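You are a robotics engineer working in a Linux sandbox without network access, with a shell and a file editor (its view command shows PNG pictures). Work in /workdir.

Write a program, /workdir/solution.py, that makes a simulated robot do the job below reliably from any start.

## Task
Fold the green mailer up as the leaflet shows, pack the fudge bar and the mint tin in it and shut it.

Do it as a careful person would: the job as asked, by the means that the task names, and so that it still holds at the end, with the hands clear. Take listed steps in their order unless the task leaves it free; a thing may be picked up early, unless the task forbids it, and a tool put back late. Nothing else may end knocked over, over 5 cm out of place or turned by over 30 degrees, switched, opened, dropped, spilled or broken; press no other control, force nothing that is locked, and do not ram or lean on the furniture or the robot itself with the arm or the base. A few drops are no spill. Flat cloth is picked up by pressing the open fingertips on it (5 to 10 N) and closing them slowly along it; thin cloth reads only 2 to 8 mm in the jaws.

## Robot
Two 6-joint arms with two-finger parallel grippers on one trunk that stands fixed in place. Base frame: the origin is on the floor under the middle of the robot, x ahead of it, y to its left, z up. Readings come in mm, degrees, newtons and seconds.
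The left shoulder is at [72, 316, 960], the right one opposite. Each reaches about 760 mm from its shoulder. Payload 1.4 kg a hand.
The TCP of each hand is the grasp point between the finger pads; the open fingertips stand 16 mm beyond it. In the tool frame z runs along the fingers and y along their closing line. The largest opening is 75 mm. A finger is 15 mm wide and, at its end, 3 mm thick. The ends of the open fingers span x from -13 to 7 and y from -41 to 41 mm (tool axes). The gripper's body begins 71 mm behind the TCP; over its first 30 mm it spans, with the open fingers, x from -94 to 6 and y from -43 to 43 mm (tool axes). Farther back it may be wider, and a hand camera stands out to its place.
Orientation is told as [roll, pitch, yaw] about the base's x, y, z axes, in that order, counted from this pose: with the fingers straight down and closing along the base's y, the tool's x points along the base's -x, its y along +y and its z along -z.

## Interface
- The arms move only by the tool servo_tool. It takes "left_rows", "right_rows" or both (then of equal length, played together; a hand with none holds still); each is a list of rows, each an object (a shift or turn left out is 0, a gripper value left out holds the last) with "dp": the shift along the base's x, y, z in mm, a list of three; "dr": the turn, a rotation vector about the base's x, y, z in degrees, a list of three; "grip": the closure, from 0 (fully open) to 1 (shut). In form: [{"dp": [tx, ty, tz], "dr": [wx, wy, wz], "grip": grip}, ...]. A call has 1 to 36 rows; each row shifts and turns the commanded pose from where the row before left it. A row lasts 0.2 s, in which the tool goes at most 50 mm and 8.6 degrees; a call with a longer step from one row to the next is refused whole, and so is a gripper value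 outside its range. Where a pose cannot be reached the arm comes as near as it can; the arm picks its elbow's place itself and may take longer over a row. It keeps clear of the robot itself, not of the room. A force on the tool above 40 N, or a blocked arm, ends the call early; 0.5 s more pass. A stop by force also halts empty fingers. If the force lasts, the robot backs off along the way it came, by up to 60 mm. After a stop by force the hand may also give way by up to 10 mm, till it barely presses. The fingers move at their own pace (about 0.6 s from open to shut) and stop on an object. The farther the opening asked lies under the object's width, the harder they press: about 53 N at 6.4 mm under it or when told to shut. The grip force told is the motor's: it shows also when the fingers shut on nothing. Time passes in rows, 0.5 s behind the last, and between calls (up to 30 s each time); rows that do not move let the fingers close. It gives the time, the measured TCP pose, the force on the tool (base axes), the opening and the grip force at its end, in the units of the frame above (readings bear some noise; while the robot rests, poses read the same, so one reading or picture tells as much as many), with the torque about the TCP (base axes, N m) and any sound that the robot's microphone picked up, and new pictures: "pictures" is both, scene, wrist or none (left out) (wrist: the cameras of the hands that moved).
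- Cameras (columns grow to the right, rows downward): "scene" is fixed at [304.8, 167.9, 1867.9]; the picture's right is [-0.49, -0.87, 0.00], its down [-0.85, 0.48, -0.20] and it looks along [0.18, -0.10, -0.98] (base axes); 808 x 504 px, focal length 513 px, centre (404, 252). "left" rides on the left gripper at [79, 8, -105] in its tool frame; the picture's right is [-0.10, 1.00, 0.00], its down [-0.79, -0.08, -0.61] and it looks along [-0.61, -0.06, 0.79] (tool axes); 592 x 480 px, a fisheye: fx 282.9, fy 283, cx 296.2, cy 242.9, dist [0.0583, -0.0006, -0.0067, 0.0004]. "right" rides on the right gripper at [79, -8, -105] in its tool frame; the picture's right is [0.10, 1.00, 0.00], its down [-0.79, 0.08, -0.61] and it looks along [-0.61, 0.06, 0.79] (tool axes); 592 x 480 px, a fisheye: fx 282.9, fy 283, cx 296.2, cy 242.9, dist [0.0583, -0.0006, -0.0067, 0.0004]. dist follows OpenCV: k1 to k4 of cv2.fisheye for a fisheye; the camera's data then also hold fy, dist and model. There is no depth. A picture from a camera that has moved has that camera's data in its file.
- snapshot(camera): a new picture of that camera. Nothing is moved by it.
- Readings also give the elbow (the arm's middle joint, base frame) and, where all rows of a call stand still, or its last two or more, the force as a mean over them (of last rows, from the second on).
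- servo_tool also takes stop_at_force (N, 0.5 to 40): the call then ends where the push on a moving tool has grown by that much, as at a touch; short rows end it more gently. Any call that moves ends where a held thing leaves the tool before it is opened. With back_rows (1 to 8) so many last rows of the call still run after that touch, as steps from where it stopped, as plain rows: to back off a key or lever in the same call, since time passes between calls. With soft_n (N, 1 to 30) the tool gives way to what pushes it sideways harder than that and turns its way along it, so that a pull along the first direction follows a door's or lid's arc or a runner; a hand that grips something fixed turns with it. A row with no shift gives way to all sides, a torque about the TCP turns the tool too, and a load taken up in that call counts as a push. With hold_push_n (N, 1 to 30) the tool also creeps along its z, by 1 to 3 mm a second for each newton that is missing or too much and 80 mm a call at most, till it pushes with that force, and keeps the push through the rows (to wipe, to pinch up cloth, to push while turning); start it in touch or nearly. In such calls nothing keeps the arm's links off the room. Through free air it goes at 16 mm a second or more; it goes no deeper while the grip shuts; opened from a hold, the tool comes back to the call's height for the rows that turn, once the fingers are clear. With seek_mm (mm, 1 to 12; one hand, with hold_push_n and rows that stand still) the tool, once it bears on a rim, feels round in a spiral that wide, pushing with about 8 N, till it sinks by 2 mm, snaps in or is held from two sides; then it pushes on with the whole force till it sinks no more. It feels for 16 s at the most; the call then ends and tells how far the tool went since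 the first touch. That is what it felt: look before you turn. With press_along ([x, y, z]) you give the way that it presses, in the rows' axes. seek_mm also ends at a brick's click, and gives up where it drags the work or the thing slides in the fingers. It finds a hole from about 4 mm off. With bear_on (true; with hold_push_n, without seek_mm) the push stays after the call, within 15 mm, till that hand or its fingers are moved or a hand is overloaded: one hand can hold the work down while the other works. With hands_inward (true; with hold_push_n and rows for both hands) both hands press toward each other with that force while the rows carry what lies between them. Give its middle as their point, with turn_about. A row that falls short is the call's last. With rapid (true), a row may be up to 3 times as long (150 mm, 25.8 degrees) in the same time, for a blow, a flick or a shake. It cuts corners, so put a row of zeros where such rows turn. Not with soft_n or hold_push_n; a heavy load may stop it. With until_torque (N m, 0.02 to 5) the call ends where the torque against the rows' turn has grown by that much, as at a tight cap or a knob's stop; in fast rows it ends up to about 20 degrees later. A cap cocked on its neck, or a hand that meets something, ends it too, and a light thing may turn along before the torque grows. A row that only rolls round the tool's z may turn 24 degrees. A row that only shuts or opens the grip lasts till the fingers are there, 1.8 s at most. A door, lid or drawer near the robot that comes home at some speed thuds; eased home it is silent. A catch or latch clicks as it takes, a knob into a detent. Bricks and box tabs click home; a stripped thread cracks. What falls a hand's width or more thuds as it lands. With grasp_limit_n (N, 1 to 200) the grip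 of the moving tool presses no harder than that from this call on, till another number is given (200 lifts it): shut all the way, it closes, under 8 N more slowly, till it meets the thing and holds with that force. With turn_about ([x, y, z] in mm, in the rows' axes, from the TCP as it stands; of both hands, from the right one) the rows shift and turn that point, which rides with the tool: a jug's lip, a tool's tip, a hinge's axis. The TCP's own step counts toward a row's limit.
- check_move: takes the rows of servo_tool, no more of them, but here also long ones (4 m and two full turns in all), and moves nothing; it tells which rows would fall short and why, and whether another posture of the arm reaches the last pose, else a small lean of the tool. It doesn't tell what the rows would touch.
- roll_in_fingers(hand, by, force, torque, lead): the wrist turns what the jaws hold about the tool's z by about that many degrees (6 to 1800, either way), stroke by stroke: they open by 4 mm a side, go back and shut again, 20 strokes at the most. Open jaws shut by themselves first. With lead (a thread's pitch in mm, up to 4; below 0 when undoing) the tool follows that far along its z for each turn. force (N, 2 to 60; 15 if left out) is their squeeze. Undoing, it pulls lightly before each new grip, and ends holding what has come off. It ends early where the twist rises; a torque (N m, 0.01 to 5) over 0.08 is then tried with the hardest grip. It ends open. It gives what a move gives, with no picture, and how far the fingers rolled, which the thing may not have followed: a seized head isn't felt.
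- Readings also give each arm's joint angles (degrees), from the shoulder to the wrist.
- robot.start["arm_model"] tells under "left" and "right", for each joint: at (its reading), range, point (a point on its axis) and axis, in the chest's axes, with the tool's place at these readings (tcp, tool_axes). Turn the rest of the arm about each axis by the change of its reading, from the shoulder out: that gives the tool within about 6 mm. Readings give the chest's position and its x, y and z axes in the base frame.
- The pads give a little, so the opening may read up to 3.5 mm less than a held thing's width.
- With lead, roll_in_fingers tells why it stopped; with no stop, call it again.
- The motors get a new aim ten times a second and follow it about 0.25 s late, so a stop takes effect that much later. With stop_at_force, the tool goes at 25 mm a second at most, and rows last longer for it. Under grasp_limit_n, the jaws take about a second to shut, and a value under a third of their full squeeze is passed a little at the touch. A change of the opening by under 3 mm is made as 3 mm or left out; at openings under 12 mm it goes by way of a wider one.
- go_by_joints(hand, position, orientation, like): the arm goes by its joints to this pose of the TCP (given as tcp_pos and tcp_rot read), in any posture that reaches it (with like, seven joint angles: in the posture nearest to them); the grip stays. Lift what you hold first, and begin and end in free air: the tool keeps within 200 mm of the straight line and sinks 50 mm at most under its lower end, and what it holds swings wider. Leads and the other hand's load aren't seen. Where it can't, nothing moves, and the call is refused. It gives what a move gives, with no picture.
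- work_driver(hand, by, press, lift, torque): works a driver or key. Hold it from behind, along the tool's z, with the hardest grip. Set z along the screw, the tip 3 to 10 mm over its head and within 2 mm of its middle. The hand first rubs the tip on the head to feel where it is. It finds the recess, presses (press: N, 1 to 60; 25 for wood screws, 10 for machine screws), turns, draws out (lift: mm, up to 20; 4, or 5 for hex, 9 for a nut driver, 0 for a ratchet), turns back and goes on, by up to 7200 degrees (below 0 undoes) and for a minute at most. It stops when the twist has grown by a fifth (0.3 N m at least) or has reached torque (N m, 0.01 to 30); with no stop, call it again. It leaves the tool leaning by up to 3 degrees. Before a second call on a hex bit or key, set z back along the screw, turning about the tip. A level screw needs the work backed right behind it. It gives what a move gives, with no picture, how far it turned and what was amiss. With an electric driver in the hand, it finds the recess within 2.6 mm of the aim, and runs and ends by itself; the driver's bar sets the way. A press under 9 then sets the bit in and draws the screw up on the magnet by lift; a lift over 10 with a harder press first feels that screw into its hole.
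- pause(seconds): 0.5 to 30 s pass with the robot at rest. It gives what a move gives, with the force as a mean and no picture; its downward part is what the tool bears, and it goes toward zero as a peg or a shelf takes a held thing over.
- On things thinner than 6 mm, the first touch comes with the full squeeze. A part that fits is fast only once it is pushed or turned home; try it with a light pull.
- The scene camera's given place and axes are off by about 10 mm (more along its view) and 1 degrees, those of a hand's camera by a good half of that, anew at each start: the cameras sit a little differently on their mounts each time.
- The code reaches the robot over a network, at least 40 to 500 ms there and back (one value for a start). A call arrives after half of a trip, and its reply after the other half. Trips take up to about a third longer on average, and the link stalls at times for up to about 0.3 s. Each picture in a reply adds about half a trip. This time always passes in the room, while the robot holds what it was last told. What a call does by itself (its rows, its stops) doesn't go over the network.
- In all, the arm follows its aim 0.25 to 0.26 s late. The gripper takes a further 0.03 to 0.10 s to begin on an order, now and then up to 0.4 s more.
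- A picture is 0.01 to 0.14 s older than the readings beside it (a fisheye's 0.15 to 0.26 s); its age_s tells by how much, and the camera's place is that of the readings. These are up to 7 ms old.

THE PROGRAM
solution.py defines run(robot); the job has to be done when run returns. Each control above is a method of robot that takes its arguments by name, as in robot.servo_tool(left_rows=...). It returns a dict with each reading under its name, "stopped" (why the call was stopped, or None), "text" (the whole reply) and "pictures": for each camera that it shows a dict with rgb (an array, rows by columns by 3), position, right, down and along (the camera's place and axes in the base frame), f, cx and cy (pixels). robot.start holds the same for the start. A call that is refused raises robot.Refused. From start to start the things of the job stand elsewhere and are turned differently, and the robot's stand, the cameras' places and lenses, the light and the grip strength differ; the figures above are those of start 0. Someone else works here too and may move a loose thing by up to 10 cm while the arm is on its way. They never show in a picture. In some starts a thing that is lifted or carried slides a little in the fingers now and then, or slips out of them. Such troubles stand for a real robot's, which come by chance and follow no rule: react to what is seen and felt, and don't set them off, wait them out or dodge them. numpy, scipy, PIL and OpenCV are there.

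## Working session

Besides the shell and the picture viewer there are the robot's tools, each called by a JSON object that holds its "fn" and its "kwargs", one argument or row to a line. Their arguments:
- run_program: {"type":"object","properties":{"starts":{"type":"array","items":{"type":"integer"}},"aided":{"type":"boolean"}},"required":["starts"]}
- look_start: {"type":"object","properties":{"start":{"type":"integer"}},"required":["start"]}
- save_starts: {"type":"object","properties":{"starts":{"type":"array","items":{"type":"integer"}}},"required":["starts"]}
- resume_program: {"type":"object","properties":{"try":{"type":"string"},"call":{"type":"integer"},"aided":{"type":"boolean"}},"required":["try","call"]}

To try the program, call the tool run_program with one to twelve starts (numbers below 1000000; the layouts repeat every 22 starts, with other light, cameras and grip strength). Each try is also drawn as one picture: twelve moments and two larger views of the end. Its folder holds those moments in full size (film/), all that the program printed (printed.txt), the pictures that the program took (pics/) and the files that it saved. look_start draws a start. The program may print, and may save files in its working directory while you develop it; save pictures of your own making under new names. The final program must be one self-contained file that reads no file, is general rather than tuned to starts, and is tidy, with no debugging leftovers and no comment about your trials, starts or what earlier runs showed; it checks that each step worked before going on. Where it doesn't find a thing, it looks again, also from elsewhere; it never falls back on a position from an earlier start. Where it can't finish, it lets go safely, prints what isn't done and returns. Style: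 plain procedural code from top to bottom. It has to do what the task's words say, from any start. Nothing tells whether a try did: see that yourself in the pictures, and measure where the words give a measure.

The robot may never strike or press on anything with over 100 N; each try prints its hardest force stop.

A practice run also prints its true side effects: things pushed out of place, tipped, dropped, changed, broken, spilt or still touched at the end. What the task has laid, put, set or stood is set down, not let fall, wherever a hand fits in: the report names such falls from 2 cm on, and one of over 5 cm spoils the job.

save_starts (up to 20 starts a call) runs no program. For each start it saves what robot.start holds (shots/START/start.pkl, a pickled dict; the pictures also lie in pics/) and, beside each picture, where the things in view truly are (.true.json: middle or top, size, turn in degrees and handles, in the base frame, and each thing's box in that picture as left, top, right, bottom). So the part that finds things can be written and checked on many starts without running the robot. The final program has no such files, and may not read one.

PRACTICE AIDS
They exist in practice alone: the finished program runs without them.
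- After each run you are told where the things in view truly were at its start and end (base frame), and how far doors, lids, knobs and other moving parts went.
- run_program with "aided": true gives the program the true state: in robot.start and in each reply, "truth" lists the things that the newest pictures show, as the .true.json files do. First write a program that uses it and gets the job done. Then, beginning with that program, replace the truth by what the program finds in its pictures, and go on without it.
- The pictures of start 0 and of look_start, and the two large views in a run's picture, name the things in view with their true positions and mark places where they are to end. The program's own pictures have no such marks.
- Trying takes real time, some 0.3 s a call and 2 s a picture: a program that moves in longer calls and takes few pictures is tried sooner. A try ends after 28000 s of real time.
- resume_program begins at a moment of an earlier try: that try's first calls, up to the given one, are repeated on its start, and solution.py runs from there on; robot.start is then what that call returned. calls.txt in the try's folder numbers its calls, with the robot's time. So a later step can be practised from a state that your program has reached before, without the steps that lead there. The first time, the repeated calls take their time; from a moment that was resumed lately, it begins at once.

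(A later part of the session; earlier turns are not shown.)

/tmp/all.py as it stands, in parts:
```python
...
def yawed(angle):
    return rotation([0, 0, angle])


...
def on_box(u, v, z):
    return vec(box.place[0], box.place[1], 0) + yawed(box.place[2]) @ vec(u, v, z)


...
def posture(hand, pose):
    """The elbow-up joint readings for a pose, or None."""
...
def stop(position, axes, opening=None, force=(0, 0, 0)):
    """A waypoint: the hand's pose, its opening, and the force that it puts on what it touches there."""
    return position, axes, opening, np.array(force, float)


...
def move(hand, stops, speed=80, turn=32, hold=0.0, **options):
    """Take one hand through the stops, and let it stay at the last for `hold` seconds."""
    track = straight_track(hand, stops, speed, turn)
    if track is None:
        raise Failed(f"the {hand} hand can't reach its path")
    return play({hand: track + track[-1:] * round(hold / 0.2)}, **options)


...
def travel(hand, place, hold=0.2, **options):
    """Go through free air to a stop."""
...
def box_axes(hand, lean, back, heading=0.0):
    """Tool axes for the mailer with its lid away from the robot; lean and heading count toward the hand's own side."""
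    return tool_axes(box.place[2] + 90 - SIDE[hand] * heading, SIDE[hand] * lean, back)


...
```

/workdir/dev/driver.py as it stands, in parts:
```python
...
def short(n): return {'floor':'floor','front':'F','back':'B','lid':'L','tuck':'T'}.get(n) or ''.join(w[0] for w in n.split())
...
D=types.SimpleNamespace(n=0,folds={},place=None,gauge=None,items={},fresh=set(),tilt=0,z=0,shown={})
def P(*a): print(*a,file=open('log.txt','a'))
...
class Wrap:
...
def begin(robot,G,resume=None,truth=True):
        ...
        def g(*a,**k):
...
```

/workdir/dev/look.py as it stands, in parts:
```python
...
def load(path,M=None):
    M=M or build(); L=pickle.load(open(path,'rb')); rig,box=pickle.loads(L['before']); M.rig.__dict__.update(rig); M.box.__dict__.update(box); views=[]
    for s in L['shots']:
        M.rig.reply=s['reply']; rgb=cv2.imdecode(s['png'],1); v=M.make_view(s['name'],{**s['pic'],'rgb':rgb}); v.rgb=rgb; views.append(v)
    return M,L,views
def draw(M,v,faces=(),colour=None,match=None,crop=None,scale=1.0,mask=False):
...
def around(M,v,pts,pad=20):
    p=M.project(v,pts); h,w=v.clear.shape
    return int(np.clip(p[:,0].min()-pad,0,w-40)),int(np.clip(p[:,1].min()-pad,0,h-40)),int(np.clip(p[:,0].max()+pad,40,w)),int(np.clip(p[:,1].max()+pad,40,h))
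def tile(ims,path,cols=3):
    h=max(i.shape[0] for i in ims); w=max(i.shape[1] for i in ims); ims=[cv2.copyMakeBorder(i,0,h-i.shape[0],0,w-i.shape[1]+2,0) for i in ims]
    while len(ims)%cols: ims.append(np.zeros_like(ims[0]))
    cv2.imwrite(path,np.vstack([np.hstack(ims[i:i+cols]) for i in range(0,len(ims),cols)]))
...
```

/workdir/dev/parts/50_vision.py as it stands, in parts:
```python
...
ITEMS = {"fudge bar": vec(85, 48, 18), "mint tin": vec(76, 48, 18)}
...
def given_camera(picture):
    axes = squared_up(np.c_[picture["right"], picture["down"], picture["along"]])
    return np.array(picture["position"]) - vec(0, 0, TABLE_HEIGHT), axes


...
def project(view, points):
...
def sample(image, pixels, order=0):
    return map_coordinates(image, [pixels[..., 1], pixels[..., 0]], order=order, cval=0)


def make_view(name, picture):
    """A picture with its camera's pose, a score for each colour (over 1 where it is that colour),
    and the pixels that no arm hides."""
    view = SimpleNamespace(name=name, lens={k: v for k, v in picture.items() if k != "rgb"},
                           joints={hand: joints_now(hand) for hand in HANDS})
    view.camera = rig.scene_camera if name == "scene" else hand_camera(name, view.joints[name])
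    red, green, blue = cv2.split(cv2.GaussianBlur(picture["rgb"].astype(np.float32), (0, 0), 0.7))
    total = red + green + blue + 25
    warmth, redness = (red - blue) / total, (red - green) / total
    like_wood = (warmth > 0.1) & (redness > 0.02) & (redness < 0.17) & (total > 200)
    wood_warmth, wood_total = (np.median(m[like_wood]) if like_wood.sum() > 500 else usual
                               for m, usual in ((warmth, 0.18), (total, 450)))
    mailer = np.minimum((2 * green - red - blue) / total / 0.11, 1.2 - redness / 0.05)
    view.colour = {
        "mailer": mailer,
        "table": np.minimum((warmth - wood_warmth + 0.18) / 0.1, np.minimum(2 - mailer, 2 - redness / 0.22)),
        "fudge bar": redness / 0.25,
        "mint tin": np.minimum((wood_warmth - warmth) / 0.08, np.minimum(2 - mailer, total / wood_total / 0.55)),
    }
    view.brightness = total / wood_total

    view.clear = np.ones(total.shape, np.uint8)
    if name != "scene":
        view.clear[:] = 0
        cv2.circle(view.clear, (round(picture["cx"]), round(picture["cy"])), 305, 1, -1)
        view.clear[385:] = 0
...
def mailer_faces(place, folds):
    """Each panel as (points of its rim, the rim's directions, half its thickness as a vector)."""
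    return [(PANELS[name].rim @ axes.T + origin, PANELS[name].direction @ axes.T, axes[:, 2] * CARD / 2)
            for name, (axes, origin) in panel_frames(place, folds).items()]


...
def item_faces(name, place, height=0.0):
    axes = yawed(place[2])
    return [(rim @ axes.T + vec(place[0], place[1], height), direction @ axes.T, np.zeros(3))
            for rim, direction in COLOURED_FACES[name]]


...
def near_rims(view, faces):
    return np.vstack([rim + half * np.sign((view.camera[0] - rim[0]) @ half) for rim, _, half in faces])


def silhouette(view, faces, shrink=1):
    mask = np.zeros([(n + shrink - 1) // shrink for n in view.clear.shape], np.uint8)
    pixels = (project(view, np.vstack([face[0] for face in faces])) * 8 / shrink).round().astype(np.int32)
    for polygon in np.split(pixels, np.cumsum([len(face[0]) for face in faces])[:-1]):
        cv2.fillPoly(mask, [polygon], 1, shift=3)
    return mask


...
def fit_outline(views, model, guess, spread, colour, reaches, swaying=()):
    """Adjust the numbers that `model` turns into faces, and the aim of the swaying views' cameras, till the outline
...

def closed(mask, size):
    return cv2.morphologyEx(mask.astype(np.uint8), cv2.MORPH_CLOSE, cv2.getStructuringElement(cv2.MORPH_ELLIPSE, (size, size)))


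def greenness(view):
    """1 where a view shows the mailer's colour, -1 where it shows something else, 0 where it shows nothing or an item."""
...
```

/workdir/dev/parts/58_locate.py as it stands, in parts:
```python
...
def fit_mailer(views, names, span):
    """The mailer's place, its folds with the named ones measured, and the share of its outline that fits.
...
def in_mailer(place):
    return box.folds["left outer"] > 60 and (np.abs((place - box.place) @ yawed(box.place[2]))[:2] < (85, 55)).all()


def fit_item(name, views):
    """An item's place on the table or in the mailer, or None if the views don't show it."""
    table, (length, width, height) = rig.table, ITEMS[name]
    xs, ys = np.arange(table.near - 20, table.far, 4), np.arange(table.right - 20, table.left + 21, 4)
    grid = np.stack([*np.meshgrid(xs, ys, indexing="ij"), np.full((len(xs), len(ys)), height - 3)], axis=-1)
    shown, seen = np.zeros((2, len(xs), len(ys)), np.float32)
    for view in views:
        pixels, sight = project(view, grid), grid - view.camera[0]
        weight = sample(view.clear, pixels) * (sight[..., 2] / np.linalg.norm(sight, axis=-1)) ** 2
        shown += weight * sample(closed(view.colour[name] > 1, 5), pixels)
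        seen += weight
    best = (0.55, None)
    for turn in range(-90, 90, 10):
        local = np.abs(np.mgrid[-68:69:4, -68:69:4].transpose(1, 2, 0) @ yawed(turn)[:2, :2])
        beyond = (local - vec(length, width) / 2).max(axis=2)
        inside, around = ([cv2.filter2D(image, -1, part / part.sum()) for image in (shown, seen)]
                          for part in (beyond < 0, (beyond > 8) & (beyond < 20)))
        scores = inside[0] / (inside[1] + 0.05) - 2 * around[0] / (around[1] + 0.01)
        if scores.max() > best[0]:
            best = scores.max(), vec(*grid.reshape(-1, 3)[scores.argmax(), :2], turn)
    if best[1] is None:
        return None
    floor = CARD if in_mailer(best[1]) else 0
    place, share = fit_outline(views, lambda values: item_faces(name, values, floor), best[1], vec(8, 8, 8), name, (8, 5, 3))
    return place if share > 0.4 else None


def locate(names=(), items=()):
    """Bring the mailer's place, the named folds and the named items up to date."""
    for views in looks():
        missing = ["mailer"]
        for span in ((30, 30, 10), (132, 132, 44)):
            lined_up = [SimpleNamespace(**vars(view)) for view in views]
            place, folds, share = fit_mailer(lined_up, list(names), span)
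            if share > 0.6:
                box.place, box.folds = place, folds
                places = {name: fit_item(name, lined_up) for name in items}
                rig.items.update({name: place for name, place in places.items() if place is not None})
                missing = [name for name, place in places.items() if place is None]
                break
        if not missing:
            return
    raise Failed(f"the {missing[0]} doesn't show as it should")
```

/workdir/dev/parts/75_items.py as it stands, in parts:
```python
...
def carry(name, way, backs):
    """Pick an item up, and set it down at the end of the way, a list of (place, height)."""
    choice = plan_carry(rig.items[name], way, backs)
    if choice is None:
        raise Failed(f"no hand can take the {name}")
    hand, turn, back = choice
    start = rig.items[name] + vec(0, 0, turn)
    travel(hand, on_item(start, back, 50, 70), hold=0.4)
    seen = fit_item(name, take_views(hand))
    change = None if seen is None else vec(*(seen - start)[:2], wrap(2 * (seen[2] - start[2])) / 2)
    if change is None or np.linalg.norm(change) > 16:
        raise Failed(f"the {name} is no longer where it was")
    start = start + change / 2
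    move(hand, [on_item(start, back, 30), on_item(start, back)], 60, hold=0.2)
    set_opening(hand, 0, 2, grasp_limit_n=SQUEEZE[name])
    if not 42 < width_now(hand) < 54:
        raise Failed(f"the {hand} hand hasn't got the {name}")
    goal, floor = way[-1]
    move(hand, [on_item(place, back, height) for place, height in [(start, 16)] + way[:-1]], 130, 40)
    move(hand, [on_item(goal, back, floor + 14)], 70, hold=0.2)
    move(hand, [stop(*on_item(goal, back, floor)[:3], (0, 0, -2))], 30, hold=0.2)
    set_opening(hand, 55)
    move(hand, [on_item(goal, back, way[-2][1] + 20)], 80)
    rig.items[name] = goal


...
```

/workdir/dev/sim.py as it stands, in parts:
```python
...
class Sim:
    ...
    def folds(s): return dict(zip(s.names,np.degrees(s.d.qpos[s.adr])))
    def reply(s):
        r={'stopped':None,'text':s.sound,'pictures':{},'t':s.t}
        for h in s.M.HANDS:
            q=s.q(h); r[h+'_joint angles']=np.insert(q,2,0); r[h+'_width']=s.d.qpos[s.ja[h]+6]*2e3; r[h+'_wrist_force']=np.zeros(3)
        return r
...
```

```bash
cd /workdir; cat > dev/sum.sh <<'EOF'
#!/bin/bash
# summary of the last N runs from step $2 on
for d in $(ls -dt runs/* | head -${1:-1} | sort); do echo "#### $d"; sed -n "/^-- ${2:-5} /,\$p" $d/log.txt | grep -E "^==|LOCATE|PRINT|END|Error" | cut -c1-${3:-200}; done
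EOF
chmod +x dev/sum.sh; dev/sum.sh 2
```

```text
#### runs/055_start10
117 LOCATE n=3 cpu1 381,-39,-5 err -0.1,-1.3,-0.3 F=37/22 B=-1/7  share 0.81 
== s06 call 117 t=210
147 LOCATE n=3 cpu1 381,-38,-5 err -0.0,-1.3,-0.1 F=22/22 B=78/79 L=3/0 lbe=-18/-16 lfe=3/0 rbe=-16/-16 rfe=-0/-0  share 0.90 
== s07 call 147 t=277
166 LOCATE n=3 cpu1 381,-38,-5 err 0.1,-0.9,-0.1 F=80/81 B=78/79 L=2/0 lbe=-17/-16 lfe=-1/-1 rbe=-16/-16 rfe=-1/-1  share 0.92 
== s08 call 166 t=317
176 LOCATE n=3 cpu1 400,-2,-89 err 0.3,-0.5,-0.5 F=80/81 B=79/79 L=1/0 lbe=-17/-16 lfe=-0/-1 rbe=-17/-16 rfe=-0/-1  share 0.97 
== s09 call 176 t=342
198 LOCATE n=3 cpu1 399,-2,-89 err -0.5,-1.1,-0.5 F=86/81 B=71/71 L=1/0 lbe=98/92 lfe=92/92 rbe=-17/-16 rfe=-0/-1  share 0.97 
== s10 call 198 t=391
220 LOCATE n=3 cpu1 402,-3,-89 err 0.0,-0.9,-0.3 F=82/81 B=68/68 L=1/0 lbe=98/92 lfe=92/92 rbe=92/87 rfe=92/96  share 0.97 
== s11 call 220 t=441
254 LOCATE n=3 cpu1 409,-1,-87 err 1.4,-1.5,0.1 F=90/89 B=89/88 L=1/1 ro=89/90 ri=90/92  share 0.89 
== s12 call 254 t=510
286 LOCATE n=3 cpu1 398,-2,-91 err 4.6,-2.3,0.4 F=86/90 B=91/89 L=-0/1 lo=87/90 li=90/100  share 0.90 
== s13 call 286 t=572
311 LOCATE n=7 cpu6 401,-2,-91 err 7.0,-2.5,0.3 L=0/1 fudg 410,32,-3 err 7.7,-0.3,-1.8 mint 351,-440,-0 err 1.0,-4.6,0.0 share 0.90,0.89,0.90 
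== s14 call 311 t=622
PRINT While packing the mint tin: the mint tin is no longer where it was.
331 LOCATE n=7 cpu6 401,-2,-91 err 7.0,-2.5,0.2 L=1/1 fudg 410,32,-3 err 7.6,-0.3,-2.0 mint 350,-439,-1 err 0.5,-4.2,-0.2 share 0.89,0.89,0.89 
PRINT While packing the mint tin: the mint tin is no longer where it was.
351 LOCATE n=7 cpu6 401,-2,-91 err 7.1,-2.5,0.2 L=1/1 fudg 410,32,-3 err 7.7,-0.4,-1.8 mint 352,-440,-1 err 2.8,-4.7,-0.1 share 0.89,0.89,0.90 
PRINT While packing the mint tin: the mint tin is no longer where it was.
371 LOCATE n=7 cpu5 401,-2,-91 err 7.1,-2.5,0.2 L=1/1 fudg 410,32,-3 err 7.7,-0.4,-1.8 mint 351,-440,-1 err 1.5,-4.4,-0.0 share 0.90,0.90,0.90 
PRINT While packing the mint tin: the mint tin is no longer where it was.
391 LOCATE n=7 cpu6 401,-2,-91 err 7.1,-2.5,0.3 L=0/1 fudg 410,32,-3 err 7.6,-0.4,-1.7 mint 351,-439,-1 err 1.4,-4.3,0.0 share 0.90,0.90,0.90 
PRINT While packing the mint tin: the mint tin is no longer where it was.
411 LOCATE n=7 cpu5 401,-2,-91 err 7.0,-2.5,0.2 L=1/1 fudg 410,32,-3 err 7.7,-0.2,-1.9 mint 351,-439,-1 err 0.9,-4.2,-0.2 share 0.89,0.90,0.90 
PRINT Stopped: packing the mint tin didn't work. Not done: packing the mint tin, folding the right wing, folding the left wing, folding the tuck, shutting the lid
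END call 411 t=783 rfe=90 F=90 ro=90 rt=87 ri=92 rbe=90 lfe=90 li=100 B=89 lo=90 lt=79 rw=1 lbe=90 lw=0 L=1 T=1
#### runs/055_start4
140 LOCATE n=3 cpu1 396,-25,4 err 1.2,-2.7,-0.1 F=37/23 B=-1/7  share 0.82 
== s06 call 140 t=299
170 LOCATE n=3 cpu1 395,-25,4 err 0.4,-1.2,-0.4 F=21/23 B=77/79 L=4/1 lbe=-3/-14 lfe=0/-0 rbe=-13/-14 rfe=-0/0  share 0.93 
== s07 call 170 t=375
189 LOCATE n=3 cpu1 396,-25,4 err 0.6,-1.4,-0.3 F=81/81 B=75/79 L=5/1 lbe=-2/-14 lfe=-1/-1 rbe=-14/-14 rfe=-3/-1  share 0.93 
== s08 call 189 t=422
199 LOCATE n=3 cpu1 395,-4,-90 err 0.9,-1.7,-0.0 F=81/81 B=77/78 L=3/0 lbe=-15/-14 lfe=-0/-1 rbe=-15/-14 rfe=-0/-1  share 0.97 
== s09 call 199 t=449
221 LOCATE n=3 cpu1 401,-3,-89 err 1.1,-2.0,-0.5 F=82/81 B=71/71 L=2/0 lbe=92/87 lfe=92/97 rbe=-15/-14 rfe=-1/-1  share 0.96 
== s10 call 221 t=506
243 LOCATE n=3 cpu1 400,-5,-90 err 0.8,-2.1,-0.1 F=90/81 B=66/66 L=2/0 lbe=91/87 lfe=92/97 rbe=96/92 rfe=92/90  share 0.96 
== s11 call 243 t=563
277 LOCATE n=3 cpu1 407,-5,-89 err 0.7,-2.4,-0.2 F=91/89 B=88/88 L=3/1 ro=90/90 ri=90/98  share 0.94 
== s12 call 277 t=644
309 LOCATE n=3 cpu1 395,2,-90 err 1.4,-1.1,-0.4 F=90/91 B=89/89 L=3/0 lo=87/90 li=96/100  share 0.94 
== s13 call 309 t=718
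334 LOCATE n=7 cpu6 395,2,-90 err 2.0,-1.1,-0.4 L=3/0 fudg 399,33,0 err 5.2,-3.6,0.6 mint 357,-438,-0 err -3.0,-2.0,-0.7 share 0.94,0.94,0.94 the fudge bar doesn't show as it should
PRINT Stopped: the fudge bar doesn't show as it should. Not done: packing the fudge bar, packing the mint tin, folding the right wing, folding the left wing, folding the tuck, shutting the lid
END call 334 t=777 ri=98 rt=81 rbe=90 rw=1 ro=90 rfe=90 L=0 B=89 T=1 F=91 li=100 lw=0 lbe=90 lo=90 lt=80 lfe=90
```

```bash
cd /workdir; python3 - <<'EOF'
import sys; sys.path.insert(0,'/workdir/dev')
from look import *
M,L,views=load('runs/055_start4/looks/0334.pkl'); T=L['truth']; ims=[]
faces=M.item_faces('fudge bar',T['items']['fudge bar'],3); mf=M.mailer_faces(T['place'],{**M.box.folds,**T['folds']})
for v in views:
    c=around(M,v,M.near_rims(v,mf),15); sc=min(300/(c[2]-c[0]),300/(c[3]-c[1])); ims.append(draw(M,v,[(faces,(0,255,255))],None,None,c,sc))
import os
p=sorted(glob.glob('runs/055_start10/pics/*_right.png')); print(p[-14:]); 
print(os.popen("sed -n '/^-- 14/,$p' runs/055_start10/log.txt | head -8 | cut -c1-200").read())
tile(ims,'/tmp/look.png',4)
EOF
```

```text
['runs/055_start10/pics/383_right.png', 'runs/055_start10/pics/389_right.png', 'runs/055_start10/pics/392_right.png', 'runs/055_start10/pics/398_right.png', 'runs/055_start10/pics/403_right.png', 'runs/055_start10/pics/409_right.png', 'runs/055_start10/pics/412_right.png', 'runs/055_start10/pics/418_right.png', 'runs/055_start10/pics/423_right.png', 'runs/055_start10/pics/429_right.png', 'runs/055_start10/pics/432_right.png', 'runs/055_start10/pics/438_right.png', 'runs/055_start10/pics/443_right.png', 'runs/055_start10/pics/449_right.png']
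-- 14 packing the mint tin
312 carry:1391 r @439,-38,60 e0,-0,3 F-0,1,1 w70 
PRINT While packing the mint tin: the mint tin is no longer where it was.
314 back_off:472 r @439,-38,60 e0,0,1 F1,1,-0 w70 
315 back_off:475 r @439,-81,116 e-0,-3,-1 F-1,1,-2 w70 
316 withdraw:492 r @330,-107,190 e-0,-3,0 F0,4,1 w37 
320 looks:874 l @-439,-82,214 e1,-2,-1 F1,-1,-1 w0 
322 looks:876 l @-329,-116,188 e1,3,-2 F0,1,0 w0 
```

View /tmp/look.png

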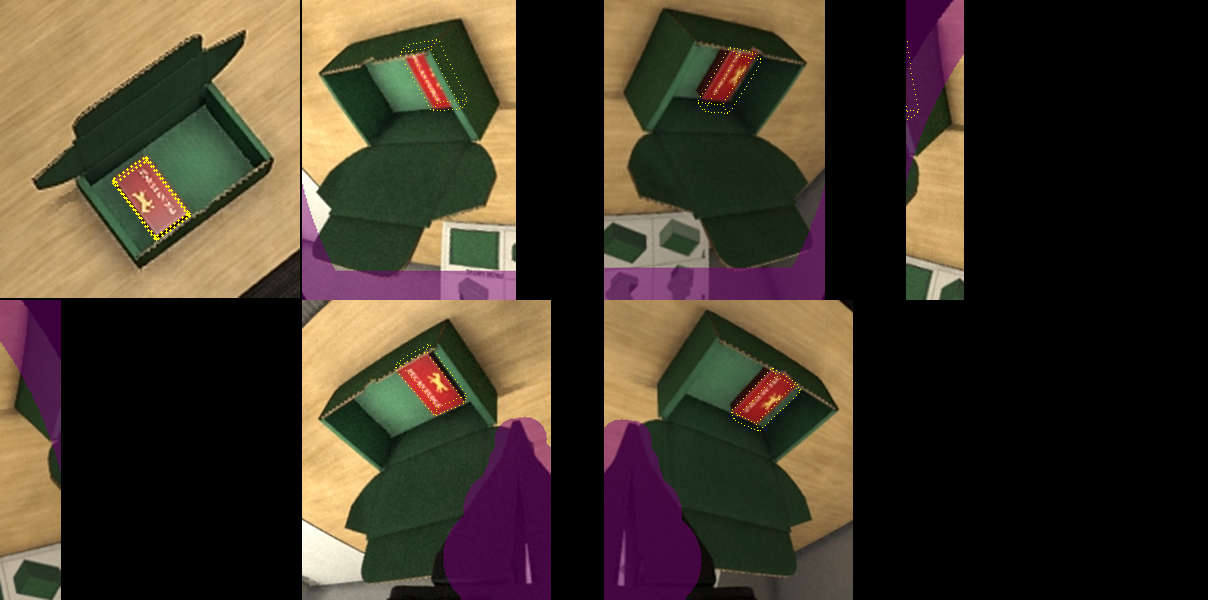

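```bash
cd /workdir; python3 - <<'EOF'
import sys; sys.path.insert(0,'/workdir/dev')
from look import *
import json
ims=[]
for f in sorted(glob.glob('runs/055_start10/pics/*.json')):
    j=json.load(open(f))
    if 'position' in j and j['position'][2]<1000 and 'scene' not in f and int(f.split('/')[-1][:3])>48: print(f,j['position']); ims.append(cv2.imread(f[:-4]+'png'))
for f in sorted(glob.glob('runs/055_start4/pics/*.json')):
    j=json.load(open(f))
    if 'position' in j and j['position'][2]<1000 and 'scene' not in f and int(f.split('/')[-1][:3])>48: print(f,j['position']); ims.append(cv2.imread(f[:-4]+'png'))
ims=ims[:3]+ims[-3:]
tile([cv2.resize(i,None,fx=.7,fy=.7,interpolation=cv2.INTER_AREA) for i in ims],'/tmp/look.png',3)
EOF
```

```text
runs/055_start10/pics/057_right.json [296.3, -192.8, 885.9]
runs/055_start10/pics/326_left.json [371.8, 284.0, 852.8]
runs/055_start10/pics/351_right.json [224.6, -453.9, 855.9]
runs/055_start10/pics/372_right.json [223.2, -453.8, 855.5]
runs/055_start10/pics/392_right.json [226.2, -453.8, 856.9]
runs/055_start10/pics/412_right.json [225.6, -453.5, 855.4]
runs/055_start10/pics/432_right.json [224.8, -453.6, 854.9]
runs/055_start4/pics/058_left.json [454.1, 253.9, 886.8]
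runs/055_start4/pics/074_right.json [367.2, -402.1, 926.4]
runs/055_start4/pics/354_left.json [225.9, 434.6, 851.7]
```

View /tmp/look.png

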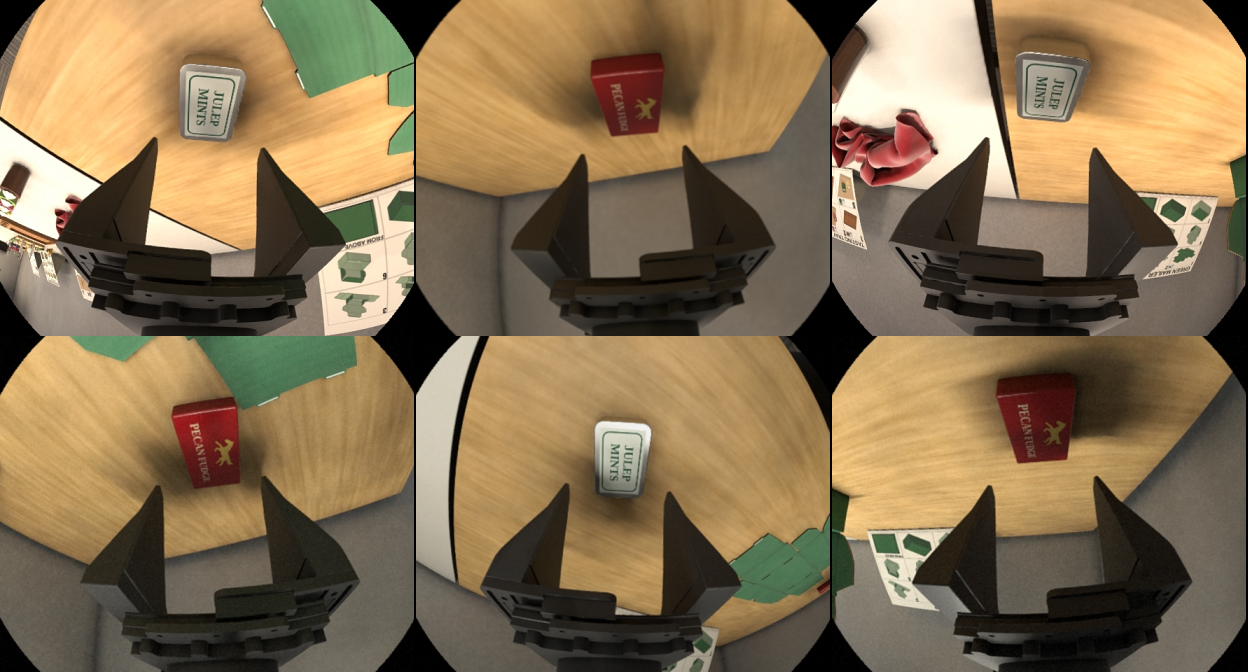

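```bash
cd /workdir; cat > /tmp/i1.py <<'EOF'
import sys; sys.path.insert(0,'/workdir/dev')
from look import *
import json
def pre(look,pic,hand):
    M,L,views=load(look); j=json.load(open(pic+'.json')); rgb=cv2.imread(pic+'.png')[...,::-1]
    a=M.rig.arms[hand]; g=M.given_camera(j); R=g[1]@a.mount[1].T; p=g[0]-R@a.mount[0]
    import copy; b=copy.copy(a); b.offsets=np.zeros(6); b.shift=np.zeros(3); b.tip_shift=np.zeros(3); M.rig.arms[hand]=b; q=M.posture(hand,(p,R)); M.rig.arms[hand]=a
    M.rig.reply=dict(M.rig.reply); M.rig.reply[hand+'_joint angles']=np.insert(q,2,0); M.rig.reply[hand+'_width']=70
    v=M.make_view(hand,{**j,'rgb':rgb}); v.rgb=rgb; return M,L,v
CASES=[('runs/055_start10/looks/0311.pkl','runs/055_start10/pics/351_right','right','mint tin'),
('runs/055_start10/looks/0045.pkl','runs/055_start10/pics/057_right','right','mint tin'),
('runs/055_start4/looks/0045.pkl','runs/055_start4/pics/074_right','right','mint tin'),
('runs/055_start4/looks/0045.pkl','runs/055_start4/pics/058_left','left','fudge bar')]
if __name__=='__main__':
  ims=[]
  for look,pic,hand,name in CASES:
    M,L,v=pre(look,pic,hand); fo=M.fit_outline
    def f(views,model,guess,*a):
        r=fo(views,model,guess,*a); print('coarse',guess,'fine',r); return r
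    M.fit_outline=f; print(M.fit_item(name,[v]),L['truth']['items'][name][:3])
    faces=M.item_faces(name,L['truth']['items'][name]); c=around(M,v,M.near_rims(v,faces),60); sc=300/max(c[2]-c[0],c[3]-c[1])
    ims+=[draw(M,v,[(faces,(0,0,255))],name,None,c,sc,m) for m in(False,True)]
  tile(ims,'/tmp/look.png',4)
EOF
python3 /tmp/i1.py
```

```text
coarse [ 353. -440.    0.] fine (array([ 345.3, -441.3,    2.5]), np.float64(0.3484848484848485))
None [ 349.6 -435.2   -0.5]
coarse [ 385. -252.  -40.] fine (array([ 381.8, -249.9,  -38.4]), np.float64(0.5606060606060606))
[ 381.8 -249.9  -38.4] [ 384.1 -249.9  -38.5]
coarse [ 432. -360.   30.] fine (array([ 429.9, -360.7,   31.9]), np.float64(0.5909090909090909))
[ 429.9 -360.7   31.9] [ 442.8 -355.9   32.5]
coarse [496. 368.  70.] fine (array([496.9, 375.1,  73.3]), np.float64(0.9814814814814815))
[496.9 375.1  73.3] [494.8 371.7  73.5]
```

View /tmp/look.png

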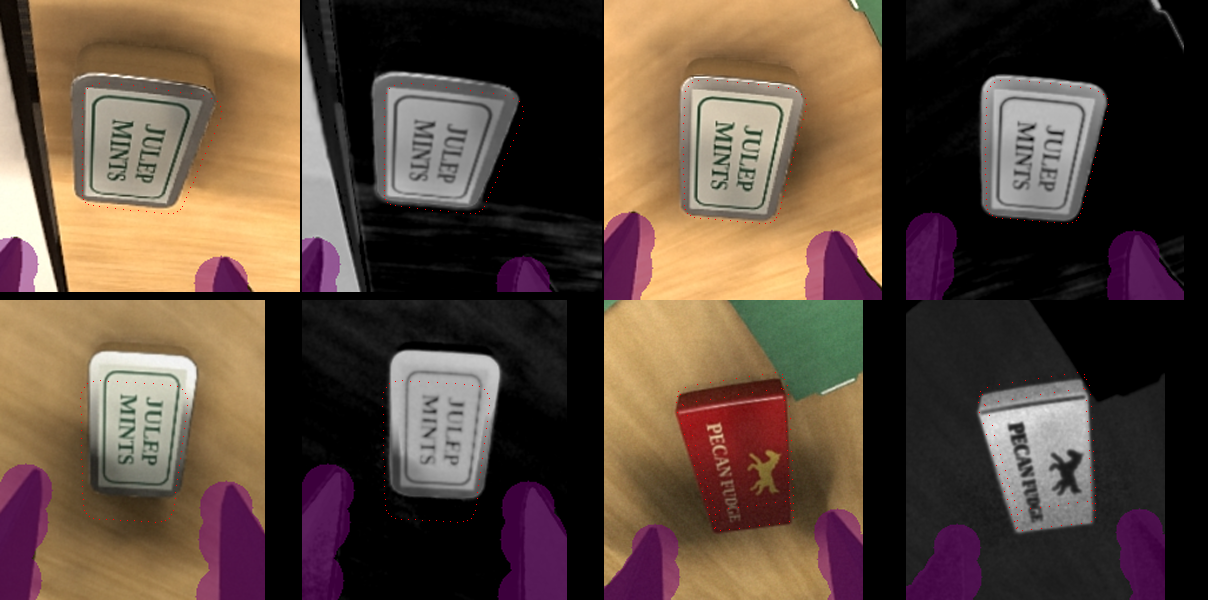

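```bash
cd /workdir; python3 - <<'EOF'
p='dev/parts/50_vision.py'; s=open(p).read()
s=s.replace("total / wood_total / 0.55","total / wood_total / 0.42")
open(p,'w').write(s)
p='dev/parts/58_locate.py'; s=open(p).read()
a=s.index('def fit_item'); b=s.index('def locate')
s=s[:a]+'''def past_walls(view):
    """The view without what the mailer's raised panels hide."""
    raised = [(np.maximum(rim, (-np.inf, -np.inf, 20)),) for rim, _, _ in mailer_faces(box.place, box.folds) if rim[:, 2].max() > 30]
    hidden = cv2.dilate(silhouette(view, raised), np.ones((3, 3))) if raised else 0
    return SimpleNamespace(**{**vars(view), "clear": view.clear * (1 - hidden)})


def fit_item(name, views):
    """An item's place on the table or in the mailer, or None if the views don't show it."""
    table, (length, width, height) = rig.table, ITEMS[name]
    views = [past_walls(view) for view in views]
    xs, ys = np.arange(table.near - 20, table.far, 4), np.arange(table.right - 12, table.left + 13, 4)
    grid = np.stack([*np.meshgrid(xs, ys, indexing="ij"), np.full((len(xs), len(ys)), height)], axis=-1)
    shown, seen = np.zeros((2, len(xs), len(ys)), np.float32)
    for view in views:
        pixels, sight = project(view, grid), grid - view.camera[0]
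        weight = sample(view.clear, pixels) * (sight[..., 2] / np.linalg.norm(sight, axis=-1)) ** 2
        shown += weight * sample(closed(view.colour[name] > 1, 5), pixels)
        seen += weight
    best = (0.5, None)
    for turn in range(-90, 90, 10):
        local = np.abs(np.mgrid[-68:69:4, -68:69:4].transpose(1, 2, 0) @ yawed(turn)[:2, :2])
        beyond = (local - vec(length, width) / 2).max(axis=2)
        inside, around = ([cv2.filter2D(image, -1, part / part.sum(), borderType=cv2.BORDER_CONSTANT) for image in (shown, seen)]
                          for part in (beyond < 0, (beyond > 6) & (beyond < 18)))
        scores = inside[0] / (inside[1] + 0.05) - 1.5 * around[0] / (around[1] + 0.01)
        if scores.max() > best[0]:
            best = scores.max(), vec(*grid.reshape(-1, 3)[scores.argmax(), :2], turn)
    if best[1] is None:
        return None
    floor = CARD if in_mailer(best[1]) else 0
    return fit_outline(views, lambda values: item_faces(name, values, floor), best[1], vec(4, 4, 4), name, (8, 5, 3))[0]


'''+s[b:]
open(p,'w').write(s)
p='dev/parts/75_items.py'; s=open(p).read()
s=s.replace("start = start + change / 2","start = start + change")
open(p,'w').write(s)
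EOF
cat > /tmp/i2.py <<'EOF'
import sys; sys.path.insert(0,'/workdir/dev'); sys.path.insert(0,'/tmp')
from i1 import *
for look,pic,hand,name in CASES:
    M,L,v=pre(look,pic,hand); print(M.fit_item(name,[v]),M.fit_item([n for n in M.ITEMS if n!=name][0],[v]))
for f in('runs/055_start10/looks/0311.pkl','runs/055_start10/looks/0286.pkl','runs/055_start4/looks/0334.pkl'):
    M,L,views=load(f); T=L['truth']
    for tag,folds in(('as is',{}),('90',{n:90 for n in M.PANELS if n not in('floor','lid','tuck') and 'wing' not in n}),('true',T['folds'])):
      for sel in (views[:3],views[:1],views[1:3]):
        M.box.folds.update(folds); vs=[types.SimpleNamespace(**vars(v)) for v in sel]; p,fo,sh=M.fit_mailer(vs,['lid'],(30,30,10)); print(f[5:16],tag,len(sel),(p-T['place']).round(1),round(fo['lid'],1),round(sh,2),end=' | ')
      print()
EOF
python3 /tmp/i2.py; OMP_NUM_THREADS=1 python3 dev/relook.py runs/055_start4/looks/0{045,334}.pkl runs/055_start10/looks/0{045,311}.pkl runs/054_start8/looks/00{45,77}.pkl
```

```text
[ 345.5 -438.5   -0.2] None
[ 381.7 -249.8  -38.6] None
[ 430.  -360.8   31.4] None
[496.9 375.1  73.3] [541.8 583.   -0.9]
055_start10 as is 3 [ 4.5 -2.4  0.1] -0.2 0.9 | 055_start10 as is 1 [ 4.6 -2.2  0.3] -0.1 0.89 | 055_start10 as is 2 [ 9.4 -4.8 -0.2] -0.6 0.93 | 
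055_start10 90 3 [ 6.6 -3.5  0.2] 2.5 0.82 | 055_start10 90 1 [7.2 1.5 0.7] 2.8 0.63 | 055_start10 90 2 [ 7.6 -5.1 -0.2] 1.7 0.95 | 
055_start10 true 3 [ 7.  -3.1  0.3] 3.2 0.84 | 055_start10 true 1 [7.3 0.3 0.6] 3.4 0.69 | 055_start10 true 2 [ 7.8 -5.1 -0.2] 2.6 0.95 | 
055_start10 as is 3 [ 7.  -1.6  0.7] 4.3 0.83 | 055_start10 as is 1 [7.1 1.  0.7] 4.4 0.67 | 055_start10 as is 2 [ 9.1 -5.4 -0.2] 3.6 0.94 | 
055_start10 90 3 [ 6.5 -3.5  0.2] 2.4 0.81 | 055_start10 90 1 [7.  1.7 0.8] 2.6 0.61 | 055_start10 90 2 [ 8.1 -4.9 -0.2] 1.7 0.95 | 
055_start10 true 3 [ 6.8 -3.   0.3] 3.1 0.84 | 055_start10 true 1 [7.  0.4 0.8] 3.3 0.67 | 055_start10 true 2 [ 7.6 -4.8 -0.1] 2.5 0.94 | 
055_start4/ as is 3 [ 1.5 -1.  -0.4] 3.2 0.94 | 055_start4/ as is 1 [ 1.7 -0.9 -0.2] 3.5 0.93 | 055_start4/ as is 2 [ 4.9 -2.4 -0.8] 3.0 0.97 | 
055_start4/ 90 3 [ 1.7 -0.9 -0.4] 1.7 0.94 | 055_start4/ 90 1 [ 1.8 -0.8 -0.3] 2.0 0.91 | 055_start4/ 90 2 [ 4.9 -2.9 -0.9] 1.6 0.98 | 
055_start4/ true 3 [ 1.5 -0.9 -0.3] 2.2 0.95 | 055_start4/ true 1 [ 1.6 -0.7 -0.2] 2.4 0.92 | 055_start4/ true 2 [ 3.4 -2.8 -0.8] 2.0 0.98 | 
055_start4/0045 1s 0.90 err 0,-1,-0  f:3,-3,-3 m:-4,-2,-1 
055_start4/0334 4s 0.94,0.94,0.94 err 2,-1,-0 L=3/0 f:1,1,0 m:-3,-2,-1 
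055_start10/0045 1s 0.97 err 0,-0,0  f:2,-1,-0 m:0,-2,-0 
055_start10/0311 4s 0.90,0.89,0.90 err 7,-3,0 L=0/1 f:5,-0,-1 m:1,-5,0 
054_start8/0045 1s 0.97 err 0,0,-0  f:1,3,-1 m:-3,1,0 
054_start8/0077 1s 0.98 err 0,0,-0  f:1,3,-0 m:-2,3,-1 
```

```bash
cd /workdir; sed -i 's/- 1.5 \* around\[0\]/- 2 * around[0]/' dev/parts/58_locate.py; python3 dev/look.py runs/055_start10/looks/0286.pkl mailer m
```

```text
(no output)
```

View /tmp/look.png

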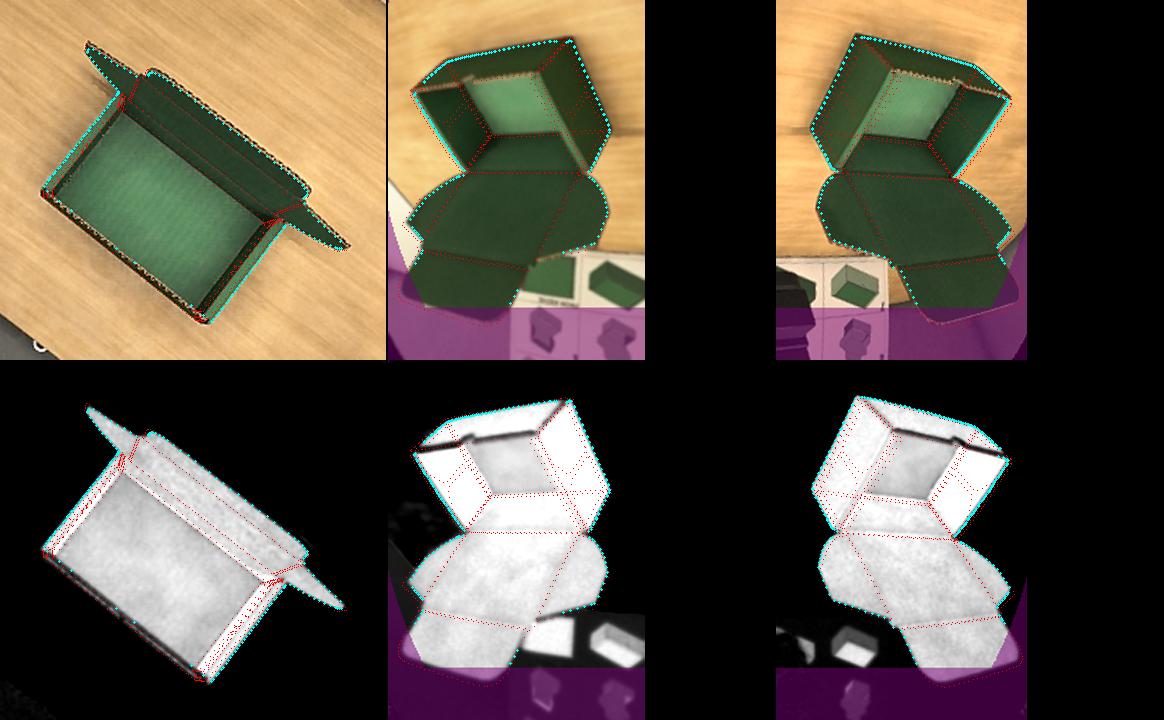

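```bash
cd /workdir; python3 - <<'EOF'
p='dev/parts/50_vision.py'; s=open(p).read()
s=s.replace('''        "mailer": mailer,
''','''        "mailer": closed(mailer, 5),
''')
s=s.replace('''def closed(mask, size):
    return cv2.morphologyEx(mask.astype(np.uint8), cv2.MORPH_CLOSE, cv2.getStructuringElement(cv2.MORPH_ELLIPSE, (size, size)))


''','')
s=s.replace('''def make_view(name, picture):''','''def closed(image, size):
    """The image with its thin dark lines filled in."""
    return cv2.morphologyEx(image.astype(np.float32), cv2.MORPH_CLOSE, cv2.getStructuringElement(cv2.MORPH_ELLIPSE, (size, size)))


def make_view(name, picture):''')
open(p,'w').write(s)
p='dev/parts/72_ears.py'; s=open(p).read()
open(p,'w').write(s)
EOF
python3 /tmp/i2.py | tail -9; OMP_NUM_THREADS=1 python3 dev/relook.py runs/055_start10/looks/0{045,117,147,166,176,198,220,254,286,311}.pkl;  sed -n '/^-- 11/,/^-- 13/p' runs/055_start10/log.txt | grep -E "seat_tabs|roll_side" | cut -c1-210
```

```text
055_start10 as is 3 [ 3.6 -2.4  0.3] -0.5 0.86 | 055_start10 as is 1 [ 3.5 -2.2  0.3] -0.5 0.74 | 055_start10 as is 2 [ 9.5 -4.9 -0.2] -0.6 0.93 | 
055_start10 90 3 [ 2.9 -3.2  0.2] 1.3 0.82 | 055_start10 90 1 [2.3 1.5 0.2] 1.0 0.6 | 055_start10 90 2 [ 7.4 -5.  -0.2] 1.8 0.96 | 
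055_start10 true 3 [ 2.4 -2.6  0.3] 1.8 0.84 | 055_start10 true 1 [1.8 0.2 0.4] 1.5 0.66 | 055_start10 true 2 [ 7.9 -5.1 -0.1] 2.6 0.95 | 
055_start10 as is 3 [ 2.5 -1.3  0.4] 2.8 0.86 | 055_start10 as is 1 [1.3 1.  0.3] 2.3 0.67 | 055_start10 as is 2 [ 9.3 -5.3 -0.3] 3.5 0.94 | 
055_start10 90 3 [ 2.7 -0.1  0.3] 1.1 0.84 | 055_start10 90 1 [2.2 1.6 0.2] 1.0 0.62 | 055_start10 90 2 [ 8.2 -4.9 -0.2] 1.6 0.95 | 
055_start10 true 3 [ 2.7 -2.6  0.4] 1.8 0.86 | 055_start10 true 1 [2.  0.2 0.4] 1.5 0.67 | 055_start10 true 2 [ 7.8 -5.  -0.2] 2.5 0.95 | 
055_start4/ as is 3 [ 1.5 -1.  -0.4] 3.2 0.96 | 055_start4/ as is 1 [ 1.7 -0.9 -0.2] 3.5 0.94 | 055_start4/ as is 2 [ 4.9 -2.5 -0.8] 3.0 0.98 | 
055_start4/ 90 3 [ 1.6 -0.8 -0.4] 1.7 0.96 | 055_start4/ 90 1 [ 1.8 -0.8 -0.3] 2.0 0.92 | 055_start4/ 90 2 [ 4.9 -3.  -0.9] 1.6 1.0 | 
055_start4/ true 3 [ 1.4 -0.7 -0.3] 2.2 0.97 | 055_start4/ true 1 [ 1.6 -0.6 -0.2] 2.4 0.94 | 055_start4/ true 2 [ 3.3 -2.9 -0.8] 2.0 0.99 | 
055_start10/0045 1s 0.97 err 0,-0,0  f:2,-1,-1 m:0,-2,-0 
055_start10/0117 1s 0.81 err 0,-1,-0 F=37/22 B=-1/7 
055_start10/0147 1s 0.89 err 0,-1,-0 F=22/22 B=78/79 L=3/0 lbe=-18/-16 lfe=2/0 rbe=-16/-16 rfe=-1/-0 
055_start10/0166 1s 0.91 err 0,-1,-0 F=80/81 B=78/79 L=2/0 lbe=-18/-16 lfe=-1/-1 rbe=-16/-16 rfe=-1/-1 
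055_start10/0176 1s 0.96 err 0,-1,-0 F=80/81 B=78/79 L=1/0 lbe=-17/-16 lfe=-0/-1 rbe=-17/-16 rfe=-0/-1 
055_start10/0198 1s 0.97 err -1,-1,-0 F=86/81 B=71/71 L=1/0 lbe=98/92 lfe=92/92 rbe=-17/-16 rfe=-0/-1 
055_start10/0220 1s 0.97 err 0,-1,-0 F=82/81 B=68/68 L=0/0 lbe=97/92 lfe=92/92 rbe=92/87 rfe=92/96 
055_start10/0254 1s 0.91 err 1,-1,0 F=90/89 B=89/88 L=1/1 ro=89/90 ri=90/92 
055_start10/0286 1s 0.88 err 3,-2,0 F=88/90 B=91/89 L=0/1 lo=87/90 li=90/100 
055_start10/0311 4s 0.86,0.87,0.88 err 4,-2,0 L=-0/1 f:2,-0,-1 m:1,-4,1 
229 roll_side_wall:1303 r @244,-24,38 e-1,1,3 F-2,-2,2 w0 
230 roll_side_wall:1304 l @-4,-57,47 e1,-1,-3 F2,3,-3 w2 box410,-6,-89/z10,t8 F=82 B=87 
231 roll_side_wall:1305 r @219,-27,3 e3,-2,-2 F5,5,-4 w0 box410,-5,-89/z10,t8 
232 roll_side_wall:1306 l @-8,-58,25 e-3,-2,-4 F-3,-1,16 w2 box410,-5,-89/z1,t0 F=90 ro=3 rt=2 
233 roll_side_wall:1307 r @91,7,116 e-3,-3,0 F3,-0,-2 w0 l @-6,-58,26 e-1,-2,-3 F-3,-0,13 w2 box411,-4,-88/z1,t0 ro=86 rt=7 ri=6 rbe=89 
234 roll_side_wall:1308 r @75,6,74 e-6,-6,-6 F4,-2,2 w66 l @-6,-58,26 e-1,-1,-3 F-3,-1,14 w2 box411,-4,-88 ro=81 rt=82 ri=13 
235 roll_side_wall:1309 r @78,9,22 e-7,-3,-2 F-1,-0,1 w48 l @-6,-58,26 e-1,-1,-3 F-2,-2,12 w2 rfe=89 ro=88 rt=78 ri=70 
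236 roll_side_wall:1310 r @83,11,22 e-7,-1,2 F-4,2,-0 w21 l @-6,-58,26 e-1,-1,-3 F-2,-1,10 w2 rt=86 ri=80 
237 seat_tabs:1315 r @85,11,22 e-5,-1,2 F-3,1,0 w16 ro=90 rt=74 ri=97 
238 seat_tabs:1316 r @91,7,23 e1,-5,-9 F-1,3,-4 w9 box410,-6,-89/z1,t1 rt=69 ri=111 
239 seat_tabs:1317 r @90,7,24 e-0,-5,-8 F-2,1,-4 w20 box410,-6,-89/z1,t0 ri=103 
240 seat_tabs:1318 r @89,7,25 e-1,-5,-3 F-2,2,-2 w20 
241 seat_tabs:1319 r @90,7,25 e0,-5,-3 F-1,1,1 w9 box410,-6,-89 ri=111 
242 seat_tabs:1320 r @88,18,10 e-2,-6,3 F1,-4,13 w9 box415,-4,-88/z1,t0 rt=80 ri=100  heard: click, click
243 seat_tabs:1321 r @88,16,6 e-2,-8,-2 F1,-5,28 w9 box415,-4,-88 rt=88 ri=92 
244 seat_tabs:1322 r @88,19,11 e-2,-1,-1 F1,0,-1 w9 box415,-4,-88/z1,t0 
245 seat_tabs:1323 r @88,19,11 e-2,-1,-1 F-1,0,-0 w36 box415,-4,-88 
246 seat_tabs:1324 r @91,-16,94 e1,-1,-1 F-2,3,-3 w36 box415,-4,-88/z1,t0 
261 roll_side_wall:1303 l @-245,-25,35 e0,0,0 F1,-1,1 w0 
262 roll_side_wall:1304 r @8,-62,45 e3,-6,-4 F1,-1,-4 w2 box393,-8,-91/z12,t2 
263 roll_side_wall:1305 l @-220,-23,4 e-4,2,-1 F-1,-1,0 w0 
264 roll_side_wall:1306 r @11,-63,29 e6,-7,-0 F7,-2,20 w2 box393,-8,-91 lo=2 lt=2 
265 roll_side_wall:1307 l @-92,10,114 e2,0,-1 F-1,2,3 w0 r @10,-61,30 e5,-5,0 F5,-2,13 w2 box395,-9,-92/z1,t0 li=6 lo=86 lt=7 
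266 roll_side_wall:1308 l @-76,10,74 e4,-2,-6 F0,-0,-2 w66 r @10,-62,29 e5,-6,-0 F5,-2,15 w2 box395,-9,-92 li=12 lo=84 lt=81 
267 roll_side_wall:1309 l @-80,9,19 e5,-3,-5 F2,0,2 w46 r @9,-61,29 e4,-5,-0 F4,-2,14 w2 box396,-8,-92 lfe=90 li=64 lo=89 lt=90 lbe=90 
268 roll_side_wall:1310 l @-81,10,19 e9,-2,-1 F3,-1,1 w24 r @9,-61,29 e4,-4,-0 F4,-2,12 w2 li=71 lt=92 
269 seat_tabs:1315 l @-84,10,19 e6,-2,-1 F1,1,2 w16 li=98 lo=90 lt=73 
270 seat_tabs:1316 l @-90,7,21 e0,-5,-11 F4,3,-7 w9 box395,-6,-91/z1,t0 li=108 
271 seat_tabs:1317 l @-90,8,22 e-0,-4,-10 F1,2,-3 w20 box395,-6,-91 li=105 
272 seat_tabs:1318 l @-89,10,23 e1,-2,-5 F-1,-1,0 w20 
273 seat_tabs:1319 l @-90,9,23 e0,-3,-5 F-0,1,-0 w9 lt=76 
274 seat_tabs:1320 l @-88,20,19 e2,-4,12 F-5,-12,20 w9 box401,-8,-93 li=104 
275 seat_tabs:1321 l @-89,17,12 e1,-7,4 F-4,-14,34 w9 li=101 lt=80  heard: click, click
276 seat_tabs:1322 l @-88,22,21 e2,2,9 F-2,-6,9 w9 box402,-8,-93 B=88 
277 seat_tabs:1323 l @-89,23,16 e1,3,4 F0,-0,1 w36 box402,-8,-93/z1,t0 
278 seat_tabs:1324 l @-90,-14,92 e-0,1,-3 F1,4,-2 w36 
```

```bash
cd /workdir; cat > solution.py <<'EOF'
import sys; sys.path.insert(0,'/workdir/dev')
import driver
from driver import P,D
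def run(robot):
    M=driver.begin(robot,globals(),'055_start10/s13',truth=True)
    def show(t): P(t,' '.join('%s=%.1f'%(driver.short(n),D.folds[n]) for n in('front','back','left top','left inner','left outer','right top','right inner','left back ear','left front ear') if n in D.folds))
    show('start')
    h='left'; axes=box_axes(h,10,20)
    travel(h,stop(on_box(-88,0,95),axes,0))
    for v in (0,30,-30):
        move(h,[stop(on_box(-88,v,80),axes),stop(on_box(-88,v,66),axes)],50)
        for f in (10,20,28):
            move(h,[stop(on_box(-88,v,66),axes,0,(0,0,-f))],40,hold=0.6); show('v%d f%d'%(v,f))
        move(h,[stop(on_box(-88,v,66),axes),stop(on_box(-88,v,80),axes)],60); show('off')
EOF
```

```text
(no output)
```

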